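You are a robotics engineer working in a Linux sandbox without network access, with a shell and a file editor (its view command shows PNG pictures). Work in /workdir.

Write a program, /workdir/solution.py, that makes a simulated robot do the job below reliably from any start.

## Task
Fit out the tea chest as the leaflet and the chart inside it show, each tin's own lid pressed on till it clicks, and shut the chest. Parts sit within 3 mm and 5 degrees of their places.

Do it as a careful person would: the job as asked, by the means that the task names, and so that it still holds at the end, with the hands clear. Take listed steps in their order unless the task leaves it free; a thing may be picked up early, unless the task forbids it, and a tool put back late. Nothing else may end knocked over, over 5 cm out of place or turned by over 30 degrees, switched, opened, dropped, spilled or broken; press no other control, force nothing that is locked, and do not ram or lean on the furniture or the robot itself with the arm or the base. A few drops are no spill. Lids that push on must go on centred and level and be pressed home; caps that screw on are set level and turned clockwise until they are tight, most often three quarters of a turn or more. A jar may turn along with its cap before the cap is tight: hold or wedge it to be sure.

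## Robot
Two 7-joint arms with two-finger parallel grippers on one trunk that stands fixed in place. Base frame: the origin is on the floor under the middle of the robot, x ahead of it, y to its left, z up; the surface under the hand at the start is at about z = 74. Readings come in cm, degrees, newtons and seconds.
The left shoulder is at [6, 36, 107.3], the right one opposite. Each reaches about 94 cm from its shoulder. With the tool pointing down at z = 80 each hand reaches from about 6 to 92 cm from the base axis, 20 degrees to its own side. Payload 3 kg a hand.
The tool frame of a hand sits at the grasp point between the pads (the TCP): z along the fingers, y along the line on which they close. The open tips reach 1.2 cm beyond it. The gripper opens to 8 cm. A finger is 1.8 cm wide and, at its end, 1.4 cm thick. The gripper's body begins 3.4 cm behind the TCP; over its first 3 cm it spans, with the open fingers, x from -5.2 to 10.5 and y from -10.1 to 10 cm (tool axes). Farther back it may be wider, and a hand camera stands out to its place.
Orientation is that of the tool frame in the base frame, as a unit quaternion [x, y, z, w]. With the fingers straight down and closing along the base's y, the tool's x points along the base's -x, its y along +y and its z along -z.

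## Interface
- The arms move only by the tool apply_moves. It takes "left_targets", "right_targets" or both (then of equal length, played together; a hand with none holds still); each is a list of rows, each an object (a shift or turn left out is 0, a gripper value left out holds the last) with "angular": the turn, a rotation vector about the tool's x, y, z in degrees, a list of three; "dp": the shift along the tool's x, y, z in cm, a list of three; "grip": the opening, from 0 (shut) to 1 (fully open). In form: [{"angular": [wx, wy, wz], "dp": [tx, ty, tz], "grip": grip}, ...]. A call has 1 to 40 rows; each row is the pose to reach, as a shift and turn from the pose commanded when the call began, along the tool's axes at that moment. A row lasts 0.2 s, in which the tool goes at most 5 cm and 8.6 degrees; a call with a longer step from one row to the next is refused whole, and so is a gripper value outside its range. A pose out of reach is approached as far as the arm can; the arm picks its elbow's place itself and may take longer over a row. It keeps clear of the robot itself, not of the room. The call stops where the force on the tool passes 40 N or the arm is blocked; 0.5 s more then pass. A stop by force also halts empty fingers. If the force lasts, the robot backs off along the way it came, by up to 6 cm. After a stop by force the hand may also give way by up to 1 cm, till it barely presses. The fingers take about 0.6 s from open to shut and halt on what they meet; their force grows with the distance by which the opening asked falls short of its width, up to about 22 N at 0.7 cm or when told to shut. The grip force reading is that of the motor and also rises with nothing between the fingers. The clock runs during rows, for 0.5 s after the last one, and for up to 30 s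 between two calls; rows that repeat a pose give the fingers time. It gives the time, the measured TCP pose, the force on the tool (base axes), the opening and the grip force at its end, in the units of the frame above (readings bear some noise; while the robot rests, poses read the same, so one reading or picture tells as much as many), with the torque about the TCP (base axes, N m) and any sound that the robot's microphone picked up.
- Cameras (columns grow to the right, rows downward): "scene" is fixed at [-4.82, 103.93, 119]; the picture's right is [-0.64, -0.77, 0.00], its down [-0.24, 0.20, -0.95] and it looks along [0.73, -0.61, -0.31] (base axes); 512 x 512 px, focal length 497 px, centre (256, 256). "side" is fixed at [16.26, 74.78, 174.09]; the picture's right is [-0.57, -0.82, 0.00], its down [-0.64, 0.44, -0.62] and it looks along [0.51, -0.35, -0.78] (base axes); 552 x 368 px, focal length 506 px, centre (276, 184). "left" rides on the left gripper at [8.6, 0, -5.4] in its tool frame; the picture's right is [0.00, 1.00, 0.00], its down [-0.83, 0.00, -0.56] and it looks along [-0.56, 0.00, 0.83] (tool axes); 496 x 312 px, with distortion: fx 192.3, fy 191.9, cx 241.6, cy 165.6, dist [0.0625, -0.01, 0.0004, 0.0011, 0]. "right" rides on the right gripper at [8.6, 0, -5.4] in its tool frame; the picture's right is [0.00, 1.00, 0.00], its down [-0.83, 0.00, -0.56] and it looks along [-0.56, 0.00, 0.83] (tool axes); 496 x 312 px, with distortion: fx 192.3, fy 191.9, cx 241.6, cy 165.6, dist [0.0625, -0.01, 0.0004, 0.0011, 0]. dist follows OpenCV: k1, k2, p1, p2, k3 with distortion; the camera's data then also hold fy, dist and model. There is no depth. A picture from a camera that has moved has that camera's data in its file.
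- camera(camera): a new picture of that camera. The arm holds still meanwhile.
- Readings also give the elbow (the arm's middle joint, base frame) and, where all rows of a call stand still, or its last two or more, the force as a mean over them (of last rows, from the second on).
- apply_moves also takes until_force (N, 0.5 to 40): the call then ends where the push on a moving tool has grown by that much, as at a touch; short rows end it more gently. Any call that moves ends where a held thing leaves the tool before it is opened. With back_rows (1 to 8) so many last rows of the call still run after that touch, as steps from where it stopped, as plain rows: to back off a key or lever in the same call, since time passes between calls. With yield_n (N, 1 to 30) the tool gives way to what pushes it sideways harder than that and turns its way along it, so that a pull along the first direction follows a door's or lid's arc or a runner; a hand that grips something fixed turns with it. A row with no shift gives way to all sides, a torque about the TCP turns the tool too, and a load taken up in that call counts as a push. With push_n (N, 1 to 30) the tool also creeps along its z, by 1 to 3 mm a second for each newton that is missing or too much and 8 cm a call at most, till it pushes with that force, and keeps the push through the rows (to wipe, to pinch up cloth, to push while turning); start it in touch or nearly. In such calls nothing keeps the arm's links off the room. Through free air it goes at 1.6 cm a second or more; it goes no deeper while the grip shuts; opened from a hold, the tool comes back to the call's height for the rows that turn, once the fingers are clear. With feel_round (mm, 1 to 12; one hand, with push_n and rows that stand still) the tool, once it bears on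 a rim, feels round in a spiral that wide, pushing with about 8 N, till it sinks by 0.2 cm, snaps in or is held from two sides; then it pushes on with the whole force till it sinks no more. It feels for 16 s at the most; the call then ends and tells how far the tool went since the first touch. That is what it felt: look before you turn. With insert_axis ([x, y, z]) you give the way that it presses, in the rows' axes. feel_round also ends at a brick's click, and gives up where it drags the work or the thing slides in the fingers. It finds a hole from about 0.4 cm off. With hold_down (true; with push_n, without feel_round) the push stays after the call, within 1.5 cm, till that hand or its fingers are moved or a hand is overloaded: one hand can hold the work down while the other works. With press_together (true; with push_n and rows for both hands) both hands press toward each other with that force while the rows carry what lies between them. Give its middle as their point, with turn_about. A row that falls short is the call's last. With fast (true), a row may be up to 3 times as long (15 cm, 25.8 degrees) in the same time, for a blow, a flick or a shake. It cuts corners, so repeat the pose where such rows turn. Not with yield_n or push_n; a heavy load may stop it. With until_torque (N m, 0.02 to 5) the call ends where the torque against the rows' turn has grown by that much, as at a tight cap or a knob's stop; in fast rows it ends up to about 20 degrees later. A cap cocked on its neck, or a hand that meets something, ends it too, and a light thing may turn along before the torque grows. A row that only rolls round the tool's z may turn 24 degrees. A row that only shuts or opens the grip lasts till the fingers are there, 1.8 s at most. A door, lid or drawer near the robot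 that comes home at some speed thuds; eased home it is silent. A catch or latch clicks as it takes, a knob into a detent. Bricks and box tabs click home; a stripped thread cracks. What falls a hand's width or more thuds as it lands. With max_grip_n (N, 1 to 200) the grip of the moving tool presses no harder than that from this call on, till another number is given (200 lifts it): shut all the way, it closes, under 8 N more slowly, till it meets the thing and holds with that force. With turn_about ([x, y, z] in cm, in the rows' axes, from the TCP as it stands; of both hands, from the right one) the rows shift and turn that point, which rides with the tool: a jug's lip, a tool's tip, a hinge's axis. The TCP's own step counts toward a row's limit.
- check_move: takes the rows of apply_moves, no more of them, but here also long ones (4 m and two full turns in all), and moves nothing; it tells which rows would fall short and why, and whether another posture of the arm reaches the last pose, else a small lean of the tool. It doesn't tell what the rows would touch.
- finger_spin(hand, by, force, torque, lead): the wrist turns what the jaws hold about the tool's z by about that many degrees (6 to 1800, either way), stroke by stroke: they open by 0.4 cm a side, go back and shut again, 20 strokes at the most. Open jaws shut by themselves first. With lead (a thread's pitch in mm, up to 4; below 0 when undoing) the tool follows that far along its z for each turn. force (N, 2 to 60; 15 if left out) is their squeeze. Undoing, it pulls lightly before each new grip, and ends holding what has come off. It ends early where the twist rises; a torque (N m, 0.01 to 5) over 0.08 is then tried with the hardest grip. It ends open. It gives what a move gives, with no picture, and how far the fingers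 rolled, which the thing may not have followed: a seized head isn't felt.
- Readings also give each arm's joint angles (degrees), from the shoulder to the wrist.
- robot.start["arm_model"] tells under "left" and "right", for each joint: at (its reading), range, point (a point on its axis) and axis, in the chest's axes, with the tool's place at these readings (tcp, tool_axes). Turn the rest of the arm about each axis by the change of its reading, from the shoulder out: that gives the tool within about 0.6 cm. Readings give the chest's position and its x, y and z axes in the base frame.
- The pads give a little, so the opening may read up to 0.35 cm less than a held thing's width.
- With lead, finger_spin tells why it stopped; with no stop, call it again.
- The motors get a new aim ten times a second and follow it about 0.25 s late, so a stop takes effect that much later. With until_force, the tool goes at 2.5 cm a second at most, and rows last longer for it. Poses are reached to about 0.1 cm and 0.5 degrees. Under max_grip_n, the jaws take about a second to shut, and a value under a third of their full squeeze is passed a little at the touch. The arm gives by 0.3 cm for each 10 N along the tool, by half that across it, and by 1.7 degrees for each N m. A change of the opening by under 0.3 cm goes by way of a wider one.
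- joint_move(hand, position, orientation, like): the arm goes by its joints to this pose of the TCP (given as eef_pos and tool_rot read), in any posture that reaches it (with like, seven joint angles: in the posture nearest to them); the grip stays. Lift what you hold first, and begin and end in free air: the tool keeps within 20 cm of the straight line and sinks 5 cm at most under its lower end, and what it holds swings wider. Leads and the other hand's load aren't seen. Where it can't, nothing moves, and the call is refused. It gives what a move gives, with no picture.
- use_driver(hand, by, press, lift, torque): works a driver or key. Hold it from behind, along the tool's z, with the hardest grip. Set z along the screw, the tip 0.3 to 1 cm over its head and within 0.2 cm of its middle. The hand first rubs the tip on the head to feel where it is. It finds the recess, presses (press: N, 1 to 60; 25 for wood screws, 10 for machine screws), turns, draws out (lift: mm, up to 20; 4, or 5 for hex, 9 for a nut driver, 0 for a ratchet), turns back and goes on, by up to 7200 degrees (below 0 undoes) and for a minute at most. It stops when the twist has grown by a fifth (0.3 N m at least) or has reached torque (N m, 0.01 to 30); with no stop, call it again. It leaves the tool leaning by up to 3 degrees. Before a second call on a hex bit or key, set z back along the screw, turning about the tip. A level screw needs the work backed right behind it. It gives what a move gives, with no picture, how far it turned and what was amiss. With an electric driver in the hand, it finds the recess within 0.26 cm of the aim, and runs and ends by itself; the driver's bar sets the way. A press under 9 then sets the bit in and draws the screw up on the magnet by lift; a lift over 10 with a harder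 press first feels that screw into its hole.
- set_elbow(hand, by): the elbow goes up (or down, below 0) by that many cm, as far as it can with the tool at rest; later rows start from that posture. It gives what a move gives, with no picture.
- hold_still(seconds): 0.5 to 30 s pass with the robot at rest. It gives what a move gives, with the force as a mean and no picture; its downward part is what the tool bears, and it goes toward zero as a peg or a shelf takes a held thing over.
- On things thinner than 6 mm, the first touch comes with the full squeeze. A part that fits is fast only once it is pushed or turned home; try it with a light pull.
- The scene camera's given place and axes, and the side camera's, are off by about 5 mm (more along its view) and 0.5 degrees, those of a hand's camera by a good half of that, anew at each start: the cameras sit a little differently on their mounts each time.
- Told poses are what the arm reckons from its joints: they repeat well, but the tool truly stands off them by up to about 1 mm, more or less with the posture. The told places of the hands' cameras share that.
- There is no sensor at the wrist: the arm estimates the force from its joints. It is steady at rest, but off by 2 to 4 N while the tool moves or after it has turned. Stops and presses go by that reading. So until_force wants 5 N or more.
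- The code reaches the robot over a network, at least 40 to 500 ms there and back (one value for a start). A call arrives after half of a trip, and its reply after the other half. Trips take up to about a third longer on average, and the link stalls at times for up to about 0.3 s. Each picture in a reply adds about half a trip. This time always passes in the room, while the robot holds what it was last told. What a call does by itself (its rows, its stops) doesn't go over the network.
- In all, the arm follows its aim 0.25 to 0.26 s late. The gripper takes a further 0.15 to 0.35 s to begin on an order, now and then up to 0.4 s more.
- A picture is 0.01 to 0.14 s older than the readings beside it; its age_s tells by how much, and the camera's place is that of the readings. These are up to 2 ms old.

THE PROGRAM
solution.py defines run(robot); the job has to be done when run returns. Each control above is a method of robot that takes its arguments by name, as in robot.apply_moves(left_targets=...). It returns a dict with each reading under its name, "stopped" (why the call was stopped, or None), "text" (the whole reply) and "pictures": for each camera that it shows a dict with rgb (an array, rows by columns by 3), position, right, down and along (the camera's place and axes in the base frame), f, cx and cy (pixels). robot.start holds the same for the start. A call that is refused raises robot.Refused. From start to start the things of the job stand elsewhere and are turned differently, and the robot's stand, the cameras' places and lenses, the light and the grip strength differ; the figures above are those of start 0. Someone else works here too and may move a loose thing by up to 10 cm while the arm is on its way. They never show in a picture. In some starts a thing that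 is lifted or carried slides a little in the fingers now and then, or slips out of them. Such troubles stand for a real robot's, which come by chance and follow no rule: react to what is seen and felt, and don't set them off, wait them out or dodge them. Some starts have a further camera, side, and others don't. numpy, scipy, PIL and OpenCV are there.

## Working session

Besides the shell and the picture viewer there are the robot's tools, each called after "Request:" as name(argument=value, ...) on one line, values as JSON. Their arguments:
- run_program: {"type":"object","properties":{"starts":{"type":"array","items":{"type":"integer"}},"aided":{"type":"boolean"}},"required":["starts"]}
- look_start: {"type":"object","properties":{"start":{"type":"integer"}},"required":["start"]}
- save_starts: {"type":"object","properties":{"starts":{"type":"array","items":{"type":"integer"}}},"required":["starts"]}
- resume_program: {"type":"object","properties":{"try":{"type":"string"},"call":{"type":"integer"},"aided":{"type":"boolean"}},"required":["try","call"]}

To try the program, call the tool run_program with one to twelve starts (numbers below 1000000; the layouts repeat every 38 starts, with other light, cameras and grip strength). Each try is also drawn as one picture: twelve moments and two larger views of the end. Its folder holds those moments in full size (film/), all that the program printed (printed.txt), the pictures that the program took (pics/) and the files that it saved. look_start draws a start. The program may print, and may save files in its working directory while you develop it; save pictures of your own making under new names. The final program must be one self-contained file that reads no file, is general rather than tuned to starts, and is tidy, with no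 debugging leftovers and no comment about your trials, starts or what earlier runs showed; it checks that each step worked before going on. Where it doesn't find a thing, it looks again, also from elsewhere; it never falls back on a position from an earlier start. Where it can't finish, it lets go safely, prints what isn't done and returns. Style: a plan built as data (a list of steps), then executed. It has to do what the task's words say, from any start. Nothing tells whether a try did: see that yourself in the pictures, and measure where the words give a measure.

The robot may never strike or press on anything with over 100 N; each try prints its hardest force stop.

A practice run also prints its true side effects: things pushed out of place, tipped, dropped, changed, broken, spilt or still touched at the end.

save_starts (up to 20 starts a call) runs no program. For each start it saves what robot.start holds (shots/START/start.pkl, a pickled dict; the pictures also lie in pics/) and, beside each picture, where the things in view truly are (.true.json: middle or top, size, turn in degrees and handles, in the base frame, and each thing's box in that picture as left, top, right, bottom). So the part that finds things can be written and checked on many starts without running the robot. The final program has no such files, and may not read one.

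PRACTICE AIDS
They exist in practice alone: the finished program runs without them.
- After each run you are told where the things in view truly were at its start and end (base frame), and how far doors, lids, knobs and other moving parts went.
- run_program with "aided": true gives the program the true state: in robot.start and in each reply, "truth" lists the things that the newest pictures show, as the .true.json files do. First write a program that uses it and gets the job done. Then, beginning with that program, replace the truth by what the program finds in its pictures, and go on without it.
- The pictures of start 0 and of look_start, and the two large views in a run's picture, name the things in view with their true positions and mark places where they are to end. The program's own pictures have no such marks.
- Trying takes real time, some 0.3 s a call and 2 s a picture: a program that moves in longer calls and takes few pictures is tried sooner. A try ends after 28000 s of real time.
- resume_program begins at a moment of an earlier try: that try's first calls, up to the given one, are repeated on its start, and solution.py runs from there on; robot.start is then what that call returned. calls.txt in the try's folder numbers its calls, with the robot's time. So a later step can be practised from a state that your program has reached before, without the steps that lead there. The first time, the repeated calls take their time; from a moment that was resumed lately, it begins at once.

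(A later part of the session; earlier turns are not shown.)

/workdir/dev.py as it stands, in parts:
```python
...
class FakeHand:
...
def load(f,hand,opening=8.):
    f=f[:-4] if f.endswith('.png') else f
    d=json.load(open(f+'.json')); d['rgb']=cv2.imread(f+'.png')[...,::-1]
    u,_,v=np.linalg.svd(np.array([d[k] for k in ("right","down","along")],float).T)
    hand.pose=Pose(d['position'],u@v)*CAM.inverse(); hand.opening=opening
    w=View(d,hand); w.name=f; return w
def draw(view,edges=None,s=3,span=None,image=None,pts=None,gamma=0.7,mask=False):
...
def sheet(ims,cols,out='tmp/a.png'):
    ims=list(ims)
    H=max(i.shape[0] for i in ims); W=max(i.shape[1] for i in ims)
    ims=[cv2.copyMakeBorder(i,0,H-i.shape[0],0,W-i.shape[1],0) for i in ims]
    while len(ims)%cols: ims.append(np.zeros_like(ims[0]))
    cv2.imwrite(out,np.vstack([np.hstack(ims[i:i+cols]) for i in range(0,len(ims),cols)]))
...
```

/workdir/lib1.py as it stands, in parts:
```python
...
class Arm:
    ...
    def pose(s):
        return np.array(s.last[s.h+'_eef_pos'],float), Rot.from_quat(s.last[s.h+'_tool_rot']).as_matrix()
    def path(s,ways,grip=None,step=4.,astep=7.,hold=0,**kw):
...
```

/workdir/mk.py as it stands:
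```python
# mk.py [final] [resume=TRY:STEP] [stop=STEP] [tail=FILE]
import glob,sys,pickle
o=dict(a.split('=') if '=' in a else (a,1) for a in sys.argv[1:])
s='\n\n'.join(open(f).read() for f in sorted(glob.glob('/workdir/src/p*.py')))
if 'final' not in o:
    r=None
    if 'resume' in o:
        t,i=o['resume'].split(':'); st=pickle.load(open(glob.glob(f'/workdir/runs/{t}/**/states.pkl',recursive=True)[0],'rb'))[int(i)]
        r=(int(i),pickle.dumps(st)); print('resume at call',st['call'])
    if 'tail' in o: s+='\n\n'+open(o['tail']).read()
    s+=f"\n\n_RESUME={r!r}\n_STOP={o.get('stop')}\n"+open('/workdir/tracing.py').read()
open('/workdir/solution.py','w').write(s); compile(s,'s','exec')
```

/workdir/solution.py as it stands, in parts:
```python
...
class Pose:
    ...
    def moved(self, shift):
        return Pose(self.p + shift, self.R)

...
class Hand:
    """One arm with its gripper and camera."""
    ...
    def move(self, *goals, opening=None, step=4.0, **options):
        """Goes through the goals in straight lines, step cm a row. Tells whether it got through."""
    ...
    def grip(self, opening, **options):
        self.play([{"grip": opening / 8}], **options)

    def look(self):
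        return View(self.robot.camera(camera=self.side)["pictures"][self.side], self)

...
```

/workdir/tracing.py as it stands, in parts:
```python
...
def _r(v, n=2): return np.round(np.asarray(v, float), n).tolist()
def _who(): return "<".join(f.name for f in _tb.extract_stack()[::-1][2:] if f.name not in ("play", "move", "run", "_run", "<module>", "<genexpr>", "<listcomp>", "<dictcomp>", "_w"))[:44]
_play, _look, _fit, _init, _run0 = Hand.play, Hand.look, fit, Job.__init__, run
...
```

```bash
cd /workdir; ls runs/008_start0; cut -c1-260 runs/008_start0/log.txt | grep -v "look look_from\|travel<look_from<sweep"
```

```text
calls.txt
film
film.png
fits.pkl
log.txt
pics
printed.txt
solution.py
states.pkl
=== step 0 after call 0: find the chest and the parts, and read the chart
  1 r find_chest<look_round<_run_code<_run_module_ n7  p[39.9, -18.0, 105.0] c h0 F[-0.3, -1.0, 0.3] w8.0 : [-0.9, -38.7, 139.1]  
  2 l find_chest<look_round<_run_code<_run_module_ n10  p[61.9, 58.1, 103.1] c h0 F[0.9, 1.5, -1.5] w8.0   
  3 l look find_chest<look_round<_run_code<_run_module_
  4 l find_chest<look_round<_run_code<_run_module_ n5  p[61.9, 39.9, 102.9] c h-0 F[0.7, 0.3, -0.9] w8.0   
  5 l look find_chest<look_round<_run_code<_run_module_
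  6 l find_chest<look_round<_run_code<_run_module_ n5  p[62.0, 22.2, 102.9] c h-0 F[-0.5, 0.8, -0.8] w8.0   
  7 l look find_chest<look_round<_run_code<_run_module_
  8 l find_chest<look_round<_run_code<_run_module_ n5  p[62.0, 3.9, 103.0] c h-0 F[0.2, 2.0, -1.1] w8.0   
  9 l look find_chest<look_round<_run_code<_run_module_
      fit#0 find_chest<look_round<_run_code<_run_module_ [3, 5, 7, 9] d[0.45, -0.51, -0.7] r[0.0, 0.0, 1.2] -> [74.21, 27.59, 73.3] 13.2 s0.85 n1003 
      fit#1 find_chest<look_round<_run_code<_run_module_ [3, 5, 7, 9] d[0.28, -0.19, 0.01] r[0.0, 0.0, 0.9] -> [70.98, 27.21, 74.01] 12.9 s0.25 n317 
      fit#2 find_chest<look_round<_run_code<_run_module_ [3, 5, 7, 9] d[0.01, 0.1, 0.14] r[0.0, 0.0, 0.4] -> [64.67, 56.43, 74.14] 3.4 s0.13 n133 
      fit#3 find_chest<look_round<_run_code<_run_module_ [3, 5, 7, 9] d[0.11, -0.18, -0.41] r[0.0, 0.0, 0.9] -> [77.48, 28.52, 73.59] 12.9 s0.22 n241 
      fit#4 find_chest<look_round<_run_code<_run_module_ [3, 5, 7, 9] d[-0.16, 0.09, -0.04] r[0.0, 0.0, -0.1] -> [74.03, 27.64, 73.26] 13.1 s0.86 n1007 mount [-0.03, 0.11, -0.11] [0.44, 0.09, 0.05]
      fit#5 calibrate<look_round<_run_code<_run_module_a [3, 5, 7, 9, 11, 13, 15, 17, 19] d[-0.13, -0.15, 0.67] r[0.0, 0.0, -0.1] -> [73.95, 27.46, 73.93] 13.1 s0.82 n1904 mount [-0.17, 0.28, -0.72] [0.36, 0.06, 0.07]
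 20 l travel<calibrate<look_round<_run_code<_run_m n14  p[73.0, 27.2, 77.3] c[-0.94, -0.02, 3.37] h13 F[1.1, 2.3, 0.2] w0.41   
 21 l calibrate<look_round<_run_code<_run_module_a n14 {'until_force': 5} p[73.0, 27.3, 76.1] c[-0.94, 0.01, 2.21] h13 F[1.6, -1.5, -0.7] w0.41  stopped in row 11 (left hand): the force on the tool changed by as much as was asked; the commanded pose now lies o
      fit#6 calibrate<look_round<_run_code<_run_module_a [3, 5, 7, 9, 11, 13, 15, 17, 19] d[-0.01, -0.01, 0.0] r[0.0, 0.0, -0.0] -> [73.93, 27.45, 73.84] 13.0 s0.81 n1898 mount [-0.18, 0.19, -0.65] [0.32, 0.06, 0.08]
      fit#7 find_tray<look_round<_run_code<_run_module_a [3, 5, 7, 9, 23, 25, 27, 29] d[-0.02, -0.09, 0.0] r[0.0, 0.0, 1.0] -> [73.64, -3.42, 73.84] -2.0 s0.72 n1461 
      fit#8 find_tray<look_round<_run_code<_run_module_a [3, 5, 7, 9, 23, 25, 27, 29] d[-0.04, 0.12, 0.0] r[0.0, 0.0, -1.9] -> [68.62, -3.21, 73.84] -1.9 s0.43 n895 
      fit#9 find_tray<look_round<_run_code<_run_module_a [3, 5, 7, 9, 23, 25, 27, 29] d[-0.16, -0.16, 0.0] r[0.0, 0.0, 0.9] -> [75.5, -3.48, 73.84] -2.1 s0.33 n663 
      fit#10 find_tray<look_round<_run_code<_run_module_a [3, 5, 7, 9, 23, 25, 27, 29] d[-0.06, -0.11, 0.0] r[0.0, 0.0, -0.5] -> [74.61, 56.55, 73.84] 2.5 s0.26 n683 
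    cpu 7.0
{(0, 0): 'green tin', (0, 1): 'red tin', (0, 2): 'yellow tin', (0, 3): 'infuser', (1, 0): 'blue tin', (1, 1): 'white tin', (1, 2): 'purple tin', (1, 3): 'honey jar'} {'long divider': [87.4, -3.9, 74.7], 'first short divider': [77.3, -3.6, 74.7], 'second short 
=== step 1 after call 29: draw the tray of dividers within reach
 30 l travel<slide_tray<draw_tray<_run_code<_run_m n9  p[63.4, 29.0, 91.6] c[-9.91, 3.9, 17.74] h-27 F[0.5, -1.6, -2.0] w8.0   
 31 r slide_tray<draw_tray<_run_code<_run_module_a n15  p[77.2, -6.1, 80.2] c[-4.43, -33.41, 6.31] h88 F[2.4, -2.5, -0.7] w3.31 : [35.7, -25.8, 116.09]  
 32 r settle<slide_tray<draw_tray<_run_code<_run_m n1  p[77.3, -6.2, 79.5] c[-4.33, -33.54, 5.68] h88 F[3.1, -3.0, -0.1] w3.31 : [35.92, -25.8, 115.69]  
 33 r settle<slide_tray<draw_tray<_run_code<_run_m n1  p[77.3, -6.2, 79.5] c[-4.33, -33.49, 5.69] h88 F[2.9, -2.2, -0.4] w3.31 : [35.93, -25.91, 115.79]  
 34 r settle<slide_tray<draw_tray<_run_code<_run_m n1  p[77.2, -6.1, 79.5] c[-4.4, -33.45, 5.68] h88 F[2.7, -2.1, 0.5] w3.31 : [35.91, -25.8, 115.71]  
 35 r slide_tray<draw_tray<_run_code<_run_module_a n7 {'until_force': 7} p[77.2, -6.1, 76.4] c[-4.36, -33.47, 2.56] h88 F[-0.9, 0.1, 0.1] w3.31 : [36.3, -25.59, 113.57]  
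 36 r grip<slide_tray<draw_tray<_run_code<_run_mod n1  p[77.3, -6.2, 76.4] c[-4.34, -33.49, 2.59] h88 F[-0.2, -0.3, 0.5] w2.3 : [36.3, -25.59, 113.57]  
 37 r slide_tray<draw_tray<_run_code<_run_module_a n15  p[66.4, -5.8, 76.4] c[-14.81, -30.66, 2.58] h88 F[4.0, -0.9, 2.2] w2.3 : [32.7, -25.6, 122.99]  
 38 r settle<slide_tray<draw_tray<_run_code<_run_m n1  p[66.3, -5.8, 76.4] c[-14.95, -30.61, 2.6] h88 F[4.7, -1.1, 1.2] w2.3 : [32.6, -25.5, 123.1]  
 39 r settle<slide_tray<draw_tray<_run_code<_run_m n1  p[66.3, -5.8, 76.4] c[-14.96, -30.61, 2.59] h88 F[4.1, -0.9, 3.5] w2.3 : [32.6, -25.5, 123.1]  
 40 r settle<slide_tray<draw_tray<_run_code<_run_m n1  p[66.3, -5.8, 76.4] c[-14.96, -30.61, 2.59] h88 F[5.4, 0.9, 4.6] w2.3 : [32.6, -25.5, 123.1]  
 41 r grip<slide_tray<draw_tray<_run_code<_run_mod n1  p[66.3, -5.8, 76.4] c[-14.97, -30.61, 2.58] h88 F[-0.1, 0.2, -0.7] w3.29 : [32.6, -25.5, 123.1]  
 42 r slide_tray<draw_tray<_run_code<_run_module_a n17  p[40.2, -18.3, 104.8] c[-43.18, -36.95, 30.97] h1 F[-3.1, 1.2, 1.6] w3.29 : [-0.9, -37.81, 139.18]  
 43 l travel<look_from<slide_tray<draw_tray<_run_c n7  p[57.9, 3.2, 93.8] c[-21.11, -19.98, 19.99] h-27 F[0.3, -0.6, -1.9] w8.0   
      fit#11 slide_tray<draw_tray<_run_code<_run_module_a [44] d[0.2, -0.04, 0.0] r[0.0, 0.0, -0.5] -> [62.87, -3.05, 73.84] -2.5 s0.84 n111 
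    cpu 0.2
=== step 2 after call 44: fit the long divider
 45 l travel<look_from<take_divider<fit_divider<_r n5  p[72.8, 0.6, 86.7] c[-7.16, -25.89, 12.89] h-42 F[0.1, -2.0, -2.4] w8.0   
      fit#12 take_divider<fit_divider<_run_code<_run_modu [46] d[-0.21, -0.01, 0.0] r[0.0, 0.0, 0.0] -> [76.37, -3.64, 74.74] -2.5 s0.67 n70 
 47 l travel<look_from<take_divider<fit_divider<_r n8  p[76.5, -2.0, 82.4] c[-4.17, -29.3, 8.56] h-93 F[-0.9, -3.7, -1.6] w2.78   
      fit#13 take_divider<fit_divider<_run_code<_run_modu [46, 48] d[-0.06, -0.01, 0.0] r[0.0, 0.0, -0.0] -> [76.31, -3.66, 74.74] -2.5 s0.81 n158 
 49 l settle<pick<take_divider<fit_divider<_run_co n2  p[76.4, -1.9, 80.4] c[-4.26, -29.16, 6.57] h-93 F[-2.1, -4.0, -3.7] w2.78   
 50 l settle<pick<take_divider<fit_divider<_run_co n1  p[76.4, -1.9, 80.4] c[-4.26, -29.16, 6.56] h-92 F[-1.7, -5.5, -2.3] w2.78   
 51 l settle<pick<take_divider<fit_divider<_run_co n1  p[76.3, -2.0, 80.4] c[-4.33, -29.28, 6.54] h-92 F[-0.4, -4.1, -2.7] w2.78   
 52 l pick<take_divider<fit_divider<_run_code<_run n5 {'until_force': 7} p[76.5, -1.9, 78.3] c[-4.15, -29.21, 4.47] h-92 F[0.6, 0.7, 1.6] w2.78   
 53 l settle<pick<take_divider<fit_divider<_run_co n1  p[76.4, -1.9, 78.2] c[-4.26, -29.13, 4.35] h-92 F[0.1, 0.7, -0.4] w2.78   
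 54 l settle<pick<take_divider<fit_divider<_run_co n1  p[76.4, -2.0, 78.2] c[-4.23, -29.25, 4.4] h-93 F[-0.1, 0.3, 0.4] w2.78   
 55 l settle<pick<take_divider<fit_divider<_run_co n1  p[76.3, -1.9, 78.3] c[-4.32, -29.16, 4.44] h-92 F[-0.1, 0.1, -0.7] w2.78   
 56 l grip<pick<take_divider<fit_divider<_run_code n1  p[76.3, -1.9, 78.3] c[-4.3, -29.15, 4.44] h-92 F[1.1, 0.0, -0.4] w0.55   
 57 l pick<take_divider<fit_divider<_run_code<_run n3  p[76.3, -1.9, 80.3] c[-4.31, -29.17, 6.42] h-92 F[-0.6, 0.7, -2.3] w0.55   
 58 l travel<fit_divider<_run_code<_run_module_as_ n11  p[72.0, 28.9, 83.7] c[-1.54, 1.81, 9.83] h-77 F[0.1, -0.6, 1.5] w0.57   
 59 r fit_divider<_run_code<_run_module_as_main n14  p[60.5, 18.4, 84.8] c[-15.1, -5.81, 10.99] h28 F[-1.9, 1.0, 0.6] w7.98 : [27.61, -17.1, 122.91]  
 60 l look chest_view<fit_divider<_run_code<_run_module
      fit#14 check_chest<chest_view<fit_divider<_run_code [60] d[0.02, -0.09, 0.0] r[0.0, 0.0, 0.1] -> [73.97, 27.36, 73.84] 13.1 s0.92 n98 
 61 r look fit_divider<_run_code<_run_module_as_main
      fit#15 fit_divider<_run_code<_run_module_as_main [61] d[0.0, 0.0, 0.0] r[0.0, 0.0, 0.0] -> [73.97, 27.36, 73.84] 13.1 s0.77 n160 mount [0.11, -0.13, -0.24] [0.03, -0.06, 0.39]
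      fit#16 fit_divider<_run_code<_run_module_as_main [60, 61] d[-0.08, -0.05, 0.06] r[-0.0, -0.6, 0.0] -> [72.35, 27.1, 80.19] 13.2 s0.75 n114 
 62 l fit_divider<_run_code<_run_module_as_main n2  p[73.7, 29.1, 83.4] c[0.15, 1.73, 9.52] h-77 F[-0.3, 0.5, 0.2] w0.57   
 63 l settle<fit_divider<_run_code<_run_module_as_ n1  p[73.6, 29.1, 83.0] c[0.07, 1.77, 9.18] h-77 F[0.6, -0.1, 0.5] w0.57   
 64 l settle<fit_divider<_run_code<_run_module_as_ n1  p[73.7, 29.1, 82.9] c[0.15, 1.77, 9.09] h-77 F[-0.9, 0.3, -0.5] w0.57   
 65 l settle<fit_divider<_run_code<_run_module_as_ n1  p[73.7, 29.1, 82.9] c[0.15, 1.77, 9.09] h-77 F[-0.5, 0.6, -0.2] w0.57   
 66 r look fit_divider<_run_code<_run_module_as_main
 67 l fit_divider<_run_code<_run_module_as_main n17 {'until_force': 7} p[73.6, 29.1, 78.8] c[0.06, 1.79, 4.96] h-77 F[0.6, -0.5, 0.6] w0.55   
 68 r look fit_divider<_run_code<_run_module_as_main
 69 l fit_divider<_run_code<_run_module_as_main n6 {'until_force': 15} p[73.6, 29.1, 78.4] c[0.06, 1.8, 4.54] h-77 F[-0.1, 1.7, 0.4] w0.55  stopped in row 6 (left hand): the force on the tool changed by as much as was asked; the commanded pose now lies on the 
 70 l grip<let_go<fit_divider<_run_code<_run_modul n1  p[73.6, 29.1, 78.4] c[0.06, 1.78, 4.54] h-77 F[-0.2, 1.9, 0.4] w2.16   
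 71 l fit_divider<_run_code<_run_module_as_main n5  p[71.7, 28.7, 83.3] c[-1.88, 1.83, 9.48] h-77 F[0.5, 0.9, -1.4] w2.16   
 72 l look fit_divider<_run_code<_run_module_as_main
 73 r look fit_divider<_run_code<_run_module_as_main
 74 r fit_divider<_run_code<_run_module_as_main n14  p[40.0, -18.0, 105.0] c[-43.36, -36.5, 31.18] h0 F[-2.7, 2.6, 0.5] w7.98 : [-1.4, -37.71, 139.12]  
    cpu 0.4
=== step 3 after call 74: fit the second short divider
 75 l travel<look_from<take_divider<fit_divider<_r n7  p[68.2, 8.2, 86.9] c[-9.99, -17.39, 13.02] h-42 F[0.1, 1.9, -1.8] w8.0   
      fit#17 take_divider<fit_divider<_run_code<_run_modu [76] d[-0.35, -0.1, 0.0] r[0.0, 0.0, 0.3] -> [71.56, 3.98, 74.74] -2.2 s0.94 n66 
 77 l travel<look_from<take_divider<fit_divider<_r n8  p[71.6, 6.0, 82.2] c[-7.19, -20.26, 8.31] h-92 F[-1.4, 0.2, 0.1] w2.78   
      fit#18 take_divider<fit_divider<_run_code<_run_modu [76, 78] d[-0.06, 0.0, 0.0] r[0.0, 0.0, -0.1] -> [71.51, 3.99, 74.74] -2.3 s0.94 n134 
 79 l settle<pick<take_divider<fit_divider<_run_co n2  p[71.6, 6.0, 80.5] c[-7.13, -20.23, 6.63] h-92 F[-1.1, 1.4, 0.1] w2.78   
 80 l settle<pick<take_divider<fit_divider<_run_co n1  p[71.6, 6.0, 80.5] c[-7.22, -20.27, 6.64] h-92 F[-0.8, 1.7, -0.2] w2.78   
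 81 l settle<pick<take_divider<fit_divider<_run_co n1  p[71.6, 5.9, 80.4] c[-7.16, -20.32, 6.59] h-93 F[-1.9, 0.3, -0.2] w2.78   
 82 l pick<take_divider<fit_divider<_run_code<_run n5 {'until_force': 7} p[71.6, 6.0, 78.2] c[-7.2, -20.21, 4.4] h-92 F[1.3, 0.4, 1.0] w2.78   
 83 l settle<pick<take_divider<fit_divider<_run_co n1  p[71.6, 6.0, 78.2] c[-7.14, -20.29, 4.41] h-92 F[1.0, 0.6, -0.4] w2.78   
 84 l settle<pick<take_divider<fit_divider<_run_co n1  p[71.6, 6.0, 78.3] c[-7.15, -20.28, 4.42] h-92 F[1.2, 0.0, -0.4] w2.78   
 85 l grip<pick<take_divider<fit_divider<_run_code n1  p[71.6, 6.0, 78.3] c[-7.14, -20.29, 4.42] h-92 F[2.1, 0.3, 0.0] w0.55   
 86 l pick<take_divider<fit_divider<_run_code<_run n3  p[71.6, 6.0, 80.3] c[-7.19, -20.31, 6.42] h-92 F[1.2, 0.6, -1.4] w0.57   
 87 l travel<fit_divider<_run_code<_run_module_as_ n17  p[69.3, 32.6, 83.7] c[-3.37, 6.2, 9.85] h13 F[3.2, 3.8, 2.0] w0.57   
 88 r fit_divider<_run_code<_run_module_as_main n15  p[69.5, 15.1, 84.6] c[-7.13, -10.9, 10.8] h78 F[-0.4, 1.2, 0.2] w7.98 : [33.29, -21.2, 117.29]  
 89 l look chest_view<fit_divider<_run_code<_run_module
      fit#19 check_chest<chest_view<fit_divider<_run_code [89] d[-0.04, 0.08, 0.0] r[0.0, 0.0, 0.1] -> [73.91, 27.43, 73.84] 13.2 s0.70 n125 
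 90 r look fit_divider<_run_code<_run_module_as_main
      fit#20 fit_divider<_run_code<_run_module_as_main [90] d[0.0, 0.0, 0.0] r[0.0, 0.0, 0.0] -> [73.91, 27.43, 73.84] 13.2 s0.76 n181 mount [0.21, -0.18, -0.32] [-0.07, -0.02, 0.26]
      fit#21 fit_divider<_run_code<_run_module_as_main [89, 90] d[-0.04, 0.35, -0.03] r[1.0, -0.0, 0.2] -> [70.89, 32.97, 80.14] 103.0 s0.84 n105 
 91 l fit_divider<_run_code<_run_module_as_main n2  p[70.8, 33.2, 83.3] c[-1.68, 6.28, 9.44] h13 F[2.5, 3.2, 2.5] w0.57   
 92 l settle<fit_divider<_run_code<_run_module_as_ n1  p[70.8, 33.1, 83.0] c[-1.78, 6.25, 9.19] h13 F[3.6, 2.7, 0.6] w0.57   
 93 l settle<fit_divider<_run_code<_run_module_as_ n1  p[70.9, 33.1, 83.0] c[-1.64, 6.22, 9.19] h13 F[2.4, 4.0, 1.2] w0.57   
 94 l settle<fit_divider<_run_code<_run_module_as_ n1  p[70.8, 33.2, 83.0] c[-1.69, 6.3, 9.2] h13 F[4.0, 3.9, 1.7] w0.57   
 95 r look fit_divider<_run_code<_run_module_as_main
 96 l fit_divider<_run_code<_run_module_as_main n18 {'until_force': 7} p[70.8, 33.1, 80.1] c[-1.77, 6.23, 6.28] h13 F[-0.5, 0.7, 0.1] w0.57  stopped in row 14 (left hand): the force on the tool changed by as much as was asked; the commanded pose now lies on th
 97 r look fit_divider<_run_code<_run_module_as_main
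    cpu 0.4
```

```bash
cd /workdir; cat > sf.py <<'E'
# sf.py run scale cols item... ; item = fN (a fit) or N (a picture)
from dev import *
import pickle
run='runs/'+sys.argv[1]; s=float(sys.argv[2]); cols=int(sys.argv[3]); F=pickle.load(open(run+'/fits.pkl','rb')); ims=[]
fs=sorted(f for f in glob.glob(run+'/pics/*.png') if not os.path.basename(f).startswith('000'))
nums=[int(l.split()[0]) for l in open(run+'/log.txt') if l.split()[2:3]==['look']]
name=dict(zip(nums,fs[-len(nums):]))
for a in sys.argv[4:]:
    if a[0]=='f':
        k,*sel=a[1:].split(':')
        for i,(n,side,op,m,E) in enumerate(F[int(k)]):
            if sel and str(i) not in sel: continue
            v=load(name[n],FakeHand(m),op); v.name=f'{a} {n}'; ims.append(draw(v,E.astype(float),s,1.5))
    else:
        v=load(name[int(a)],FakeHand()); v.name=a; ims.append(draw(v,None,s))
sheet(ims,cols)
E
sed -i 's/if f.name not in ("play", "move", "run", "_run", "<module>", "<genexpr>", "<listcomp>", "<dictcomp>", "_w"))\[:44\]/if f.name not in ("play", "move", "run") and f.name[0] not in "_<")[:30]/' tracing.py
python sf.py 008_start0 2 2 f16 f21 73 97
```

```text
(no output)
```

View /workdir/tmp/a.png

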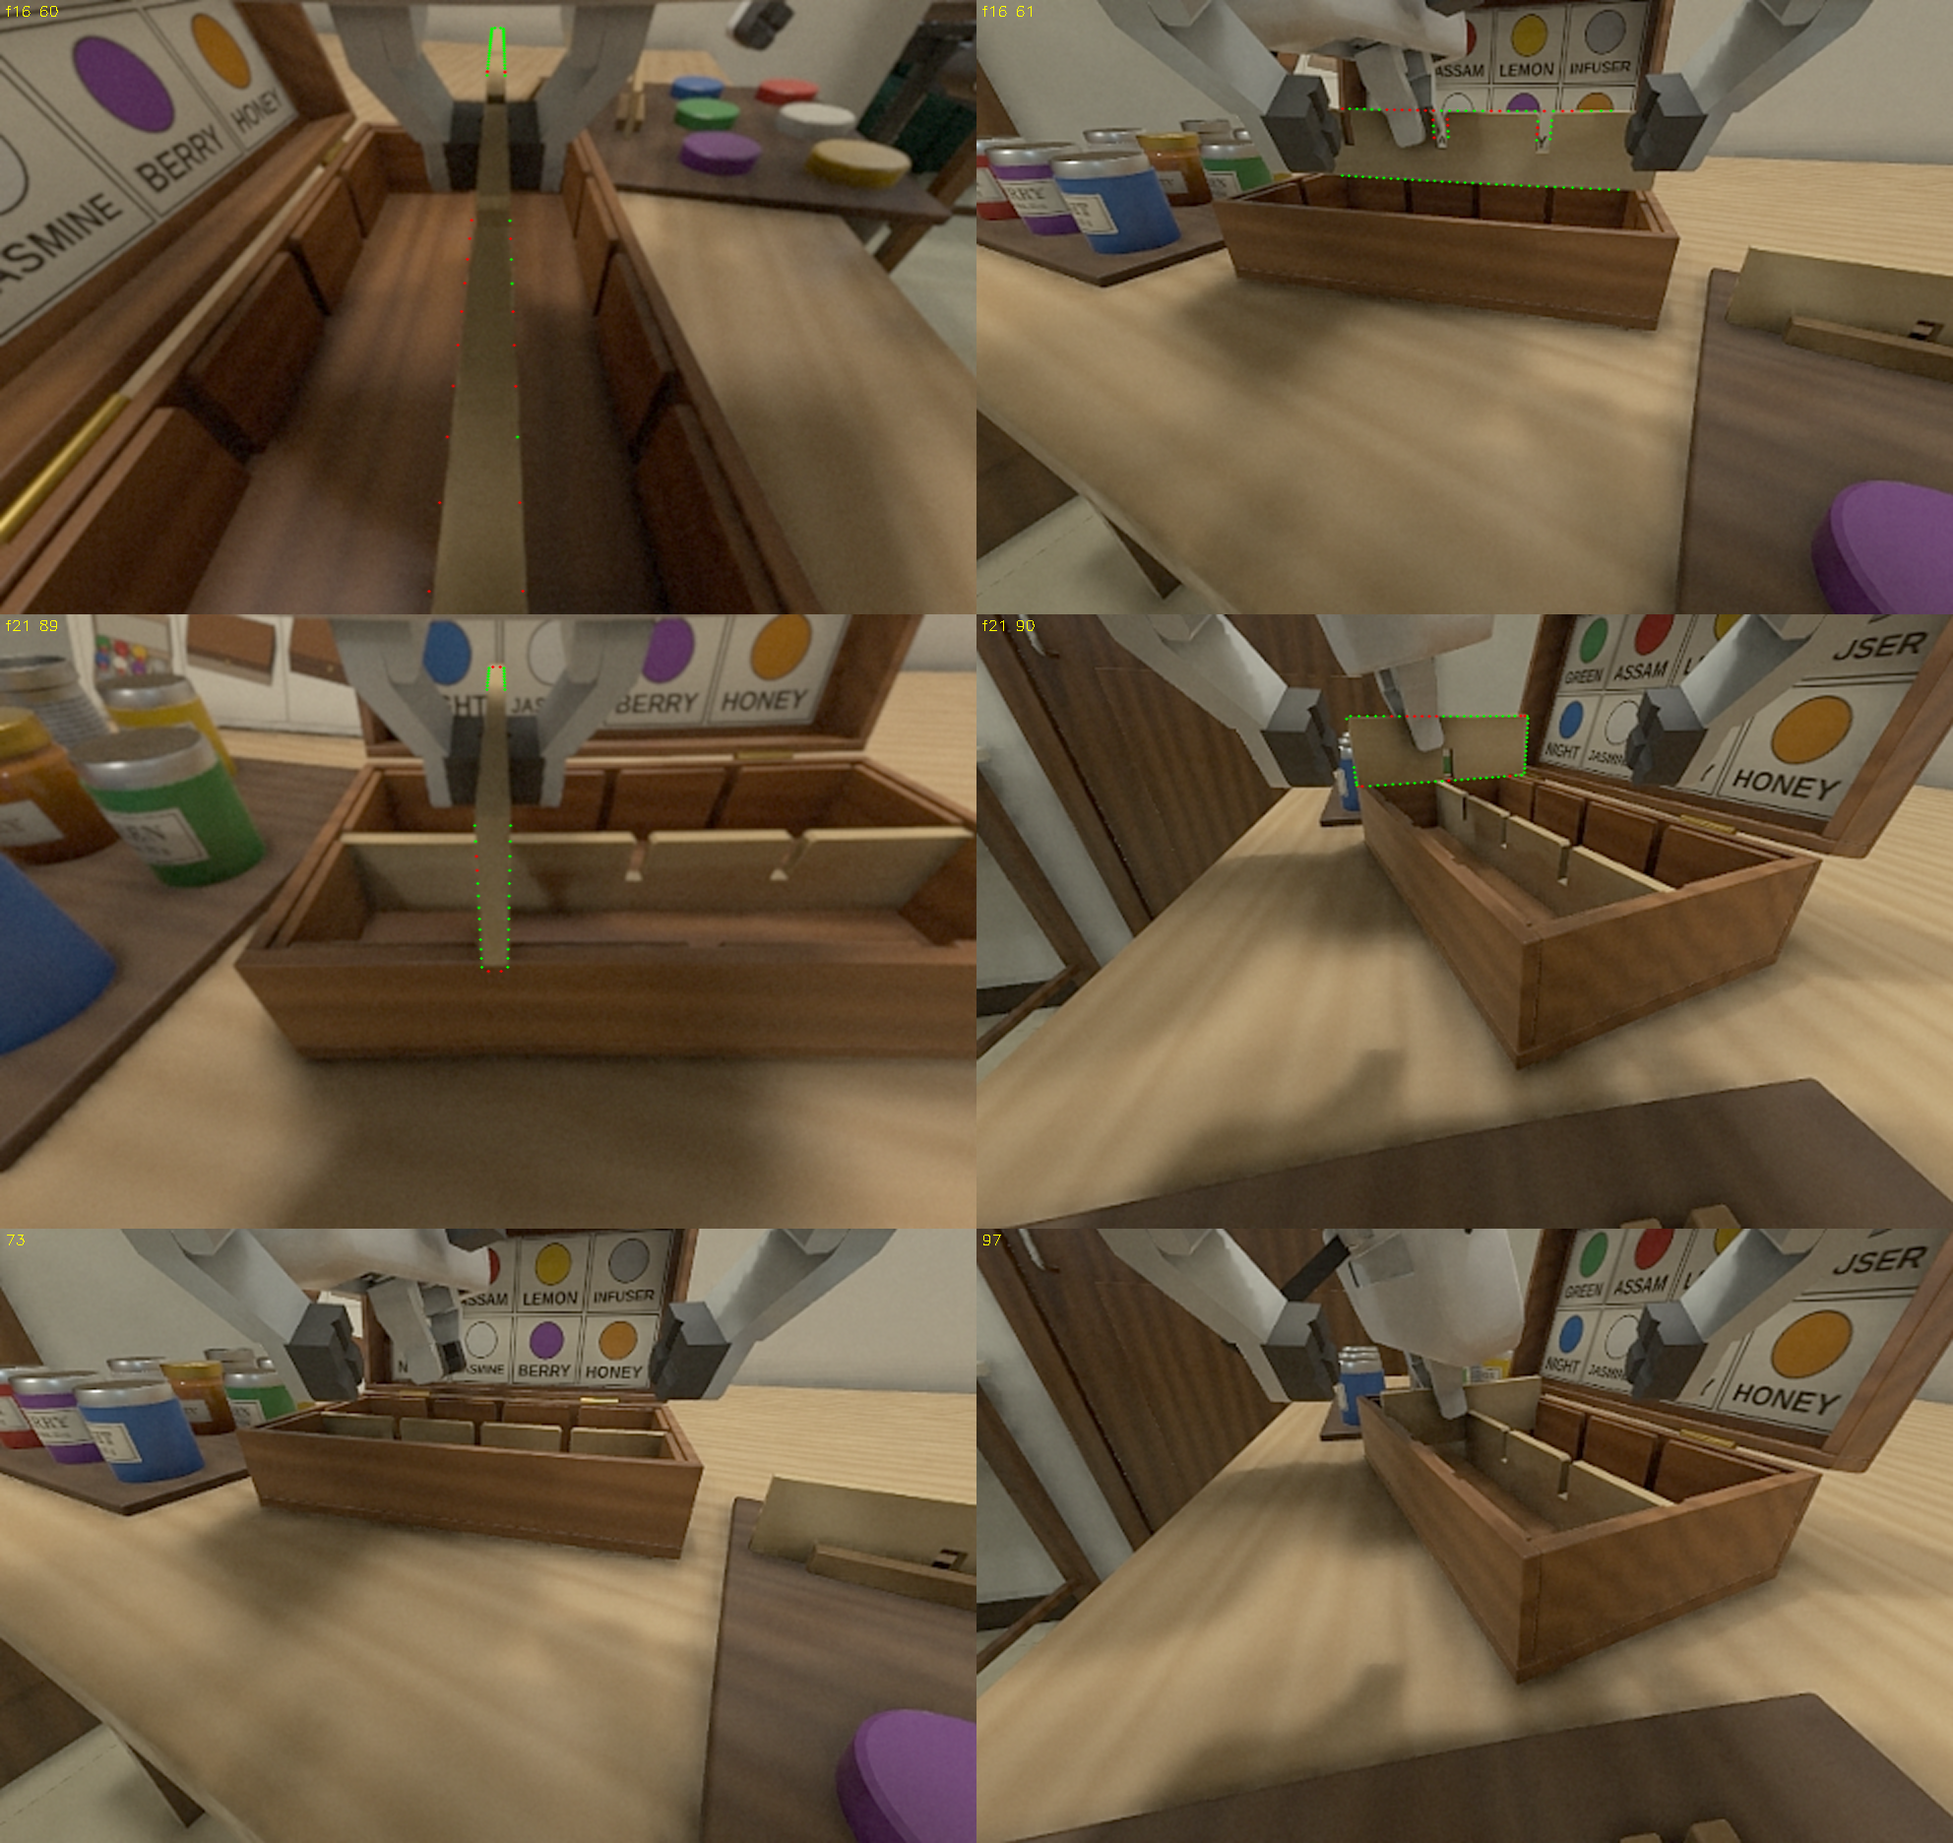

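```bash
cd /workdir; sed -n '93,100p' runs/008_start0/calls.txt | cut -c1-200; python mk.py final; cat >> solution.py <<'E'

def run(robot):
    L=Hand(robot,'left'); print(L.text[-600:])
    for f in (10,14,20,28):
        L.move(L.pose.moved(-Z*2.2),step=.15,until_force=f); print(f,L.pose.p,L.force,L.opening,L.stopped and L.stopped[:30],[l for l in L.text.split('\n') if 'sound' in l or 'heard' in l])
        if L.pose.p[2]<78.5: break
    L.grip(2.2); L.move(L.pose.moved(Z*4)); L.look()
E
```

```text
93 155.4 s apply_moves
94 156.5 s apply_moves
95 156.8 s camera
96 160.6 s apply_moves
97 161.0 s camera
```

Request:
resume_program(try="008_start0", call=96)

```text
start 0: the program ran to its end; ended at 168 s after 4 calls; force stops 0; side effects: none; picture: runs/009_start0/film.png
truly, at the start (base frame, cm): tea chest middle [74.0, 27.5, 76.7], turned -77.0 degrees; long divider middle [87.5, -3.9, 76.9], turned -92.0 degrees; short divider middle [82.8, 3.8, 76.9], turned -92.0 degrees; short divider middle [82.3, -11.2, 76.9], turned -92.0 degrees; short divider middle [77.5, -3.6, 76.9], turned -92.0 degrees; green tea tin middle [73.1, 49.5, 78.0], turned -102.0 degrees; red tea tin middle [63.6, 66.4, 78.0], turned -88.0 degrees; yellow tea tin middle [81.9, 58.3, 78.0], turned -74.0 degrees; blue tea tin middle [64.1, 49.2, 78.0], turned -102.0 degrees; white tea tin middle [72.6, 66.6, 78.0], turned -88.0 degrees; purple tea tin middle [63.9, 57.8, 78.0], turned -74.0 degrees; tea infuser middle [81.6, 66.9, 78.2], turned -178.0 degrees; small honey jar middle [72.9, 58.0, 78.1], turned -88.0 degrees; green tin lid middle [70.8, -3.3, 75.6], turned 178.0 degrees; red tin lid middle [61.9, -12.2, 75.6], turned 178.0 degrees; yellow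 tin lid middle [62.6, 6.2, 75.6], turned 178.0 degrees
truly, at the end (base frame, cm): tea chest middle [74.0, 27.5, 76.7], turned -77.0 degrees; long divider middle [74.1, 27.5, 77.0], turned -77.0 degrees; short divider middle [72.6, 33.6, 77.0], turned 13.0 degrees; short divider middle [71.1, -10.8, 76.9], turned -92.0 degrees; short divider middle [66.4, -3.1, 76.9], turned -92.0 degrees; green tea tin middle [73.1, 49.5, 78.0], turned -102.0 degrees; red tea tin middle [63.6, 66.4, 78.0], turned -88.0 degrees; yellow tea tin middle [81.9, 58.3, 78.0], turned -74.0 degrees; blue tea tin middle [64.1, 49.2, 78.0], turned -102.0 degrees; white tea tin middle [72.6, 66.6, 78.0], turned -88.0 degrees; purple tea tin middle [63.9, 57.8, 78.0], turned -74.0 degrees; tea infuser middle [81.6, 66.9, 78.2], turned -178.0 degrees; small honey jar middle [72.9, 58.0, 78.1], turned -88.0 degrees; green tin lid middle [59.6, -2.9, 75.6], turned 178.0 degrees; red tin lid middle [50.7, -11.7, 75.6], turned 178.0 degrees; yellow tin lid middle [51.4, 6.7, 75.6], turned 178.0 degrees
15.09, 84.51]
right_tool_rot: [-0.611, 0.755, 0.153, 0.184]
right_wrist_force: [-0.9, -0.8, 0.3]
right_torque: [0.12, 0.04, -0.01]
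right_grip_width: 7.98
right_grip_force: 0.1
right_joint angles: [23.6, 58.4, 19.0, 71.8, 7.6, 32.2, -52.6]
right_elbow: [33.3, -21.11, 117.2]
left joints allow a turn about the tool's z of: [270.0, -130.0]
chest position: [0.02, 0.01, 107.29]
chest axes: [[1.0, 0.0, 0.0], [0.0, 1.0, 0.0], [0.0, 0.0, 1.0]]
stopped in row 14 (left hand): the force on the tool changed by as much as was asked; the commanded pose now lies on the row's line, as far along as the tool got
10 [70.82 33.11 78.35] [-1.5 -0.1  7.5] 0.55 None []
```

```bash
cd /workdir; ls src runs; python - <<'E'
import pickle
s=pickle.load(open('runs/008_start0/states.pkl','rb'))
print({k:None if v[0] is None else v[0][0].round(1).tolist() for k,v in s[1]['things'].items()})
E
```

```text
runs:
003_start0
004_start0
005_start0
006_start0
007_start0
007_start15
007_start3
007_start30
007_start35
008_start0
009_start0

src:
p1_core.py
p2_hand.py
p3_shapes.py
p4_things.py
p5_cell.py
p6_job.py
p9_plan.py
{'long divider': [87.4, -3.9, 74.7], 'first short divider': [77.3, -3.6, 74.7], 'second short divider': [82.6, 3.8, 74.7], 'third short divider': [82.1, -11.2, 74.7], 'green tin': [73.2, 49.3, 74.7], 'red tin': [63.5, 66.3, 74.7], 'yellow tin': [81.7, 58.2, 74.7], 'blue tin': [64.1, 49.1, 74.7], 'white tin': [72.6, 66.6, 74.7], 'purple tin': [63.9, 57.7, 74.7], 'honey jar': [72.7, 58.0, 74.7], 'infuser': [81.5, 66.9, 74.7], 'green lid': [70.8, -3.4, 74.7], 'red lid': [61.8, -12.3, 74.7], 'yellow lid': [62.5, 6.1, 74.7], 'blue lid': [70.4, -12.6, 74.7], 'white lid': [62.1, -3.1, 74.7], 'purple lid': [71.1, 5.8, 74.7]}
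```

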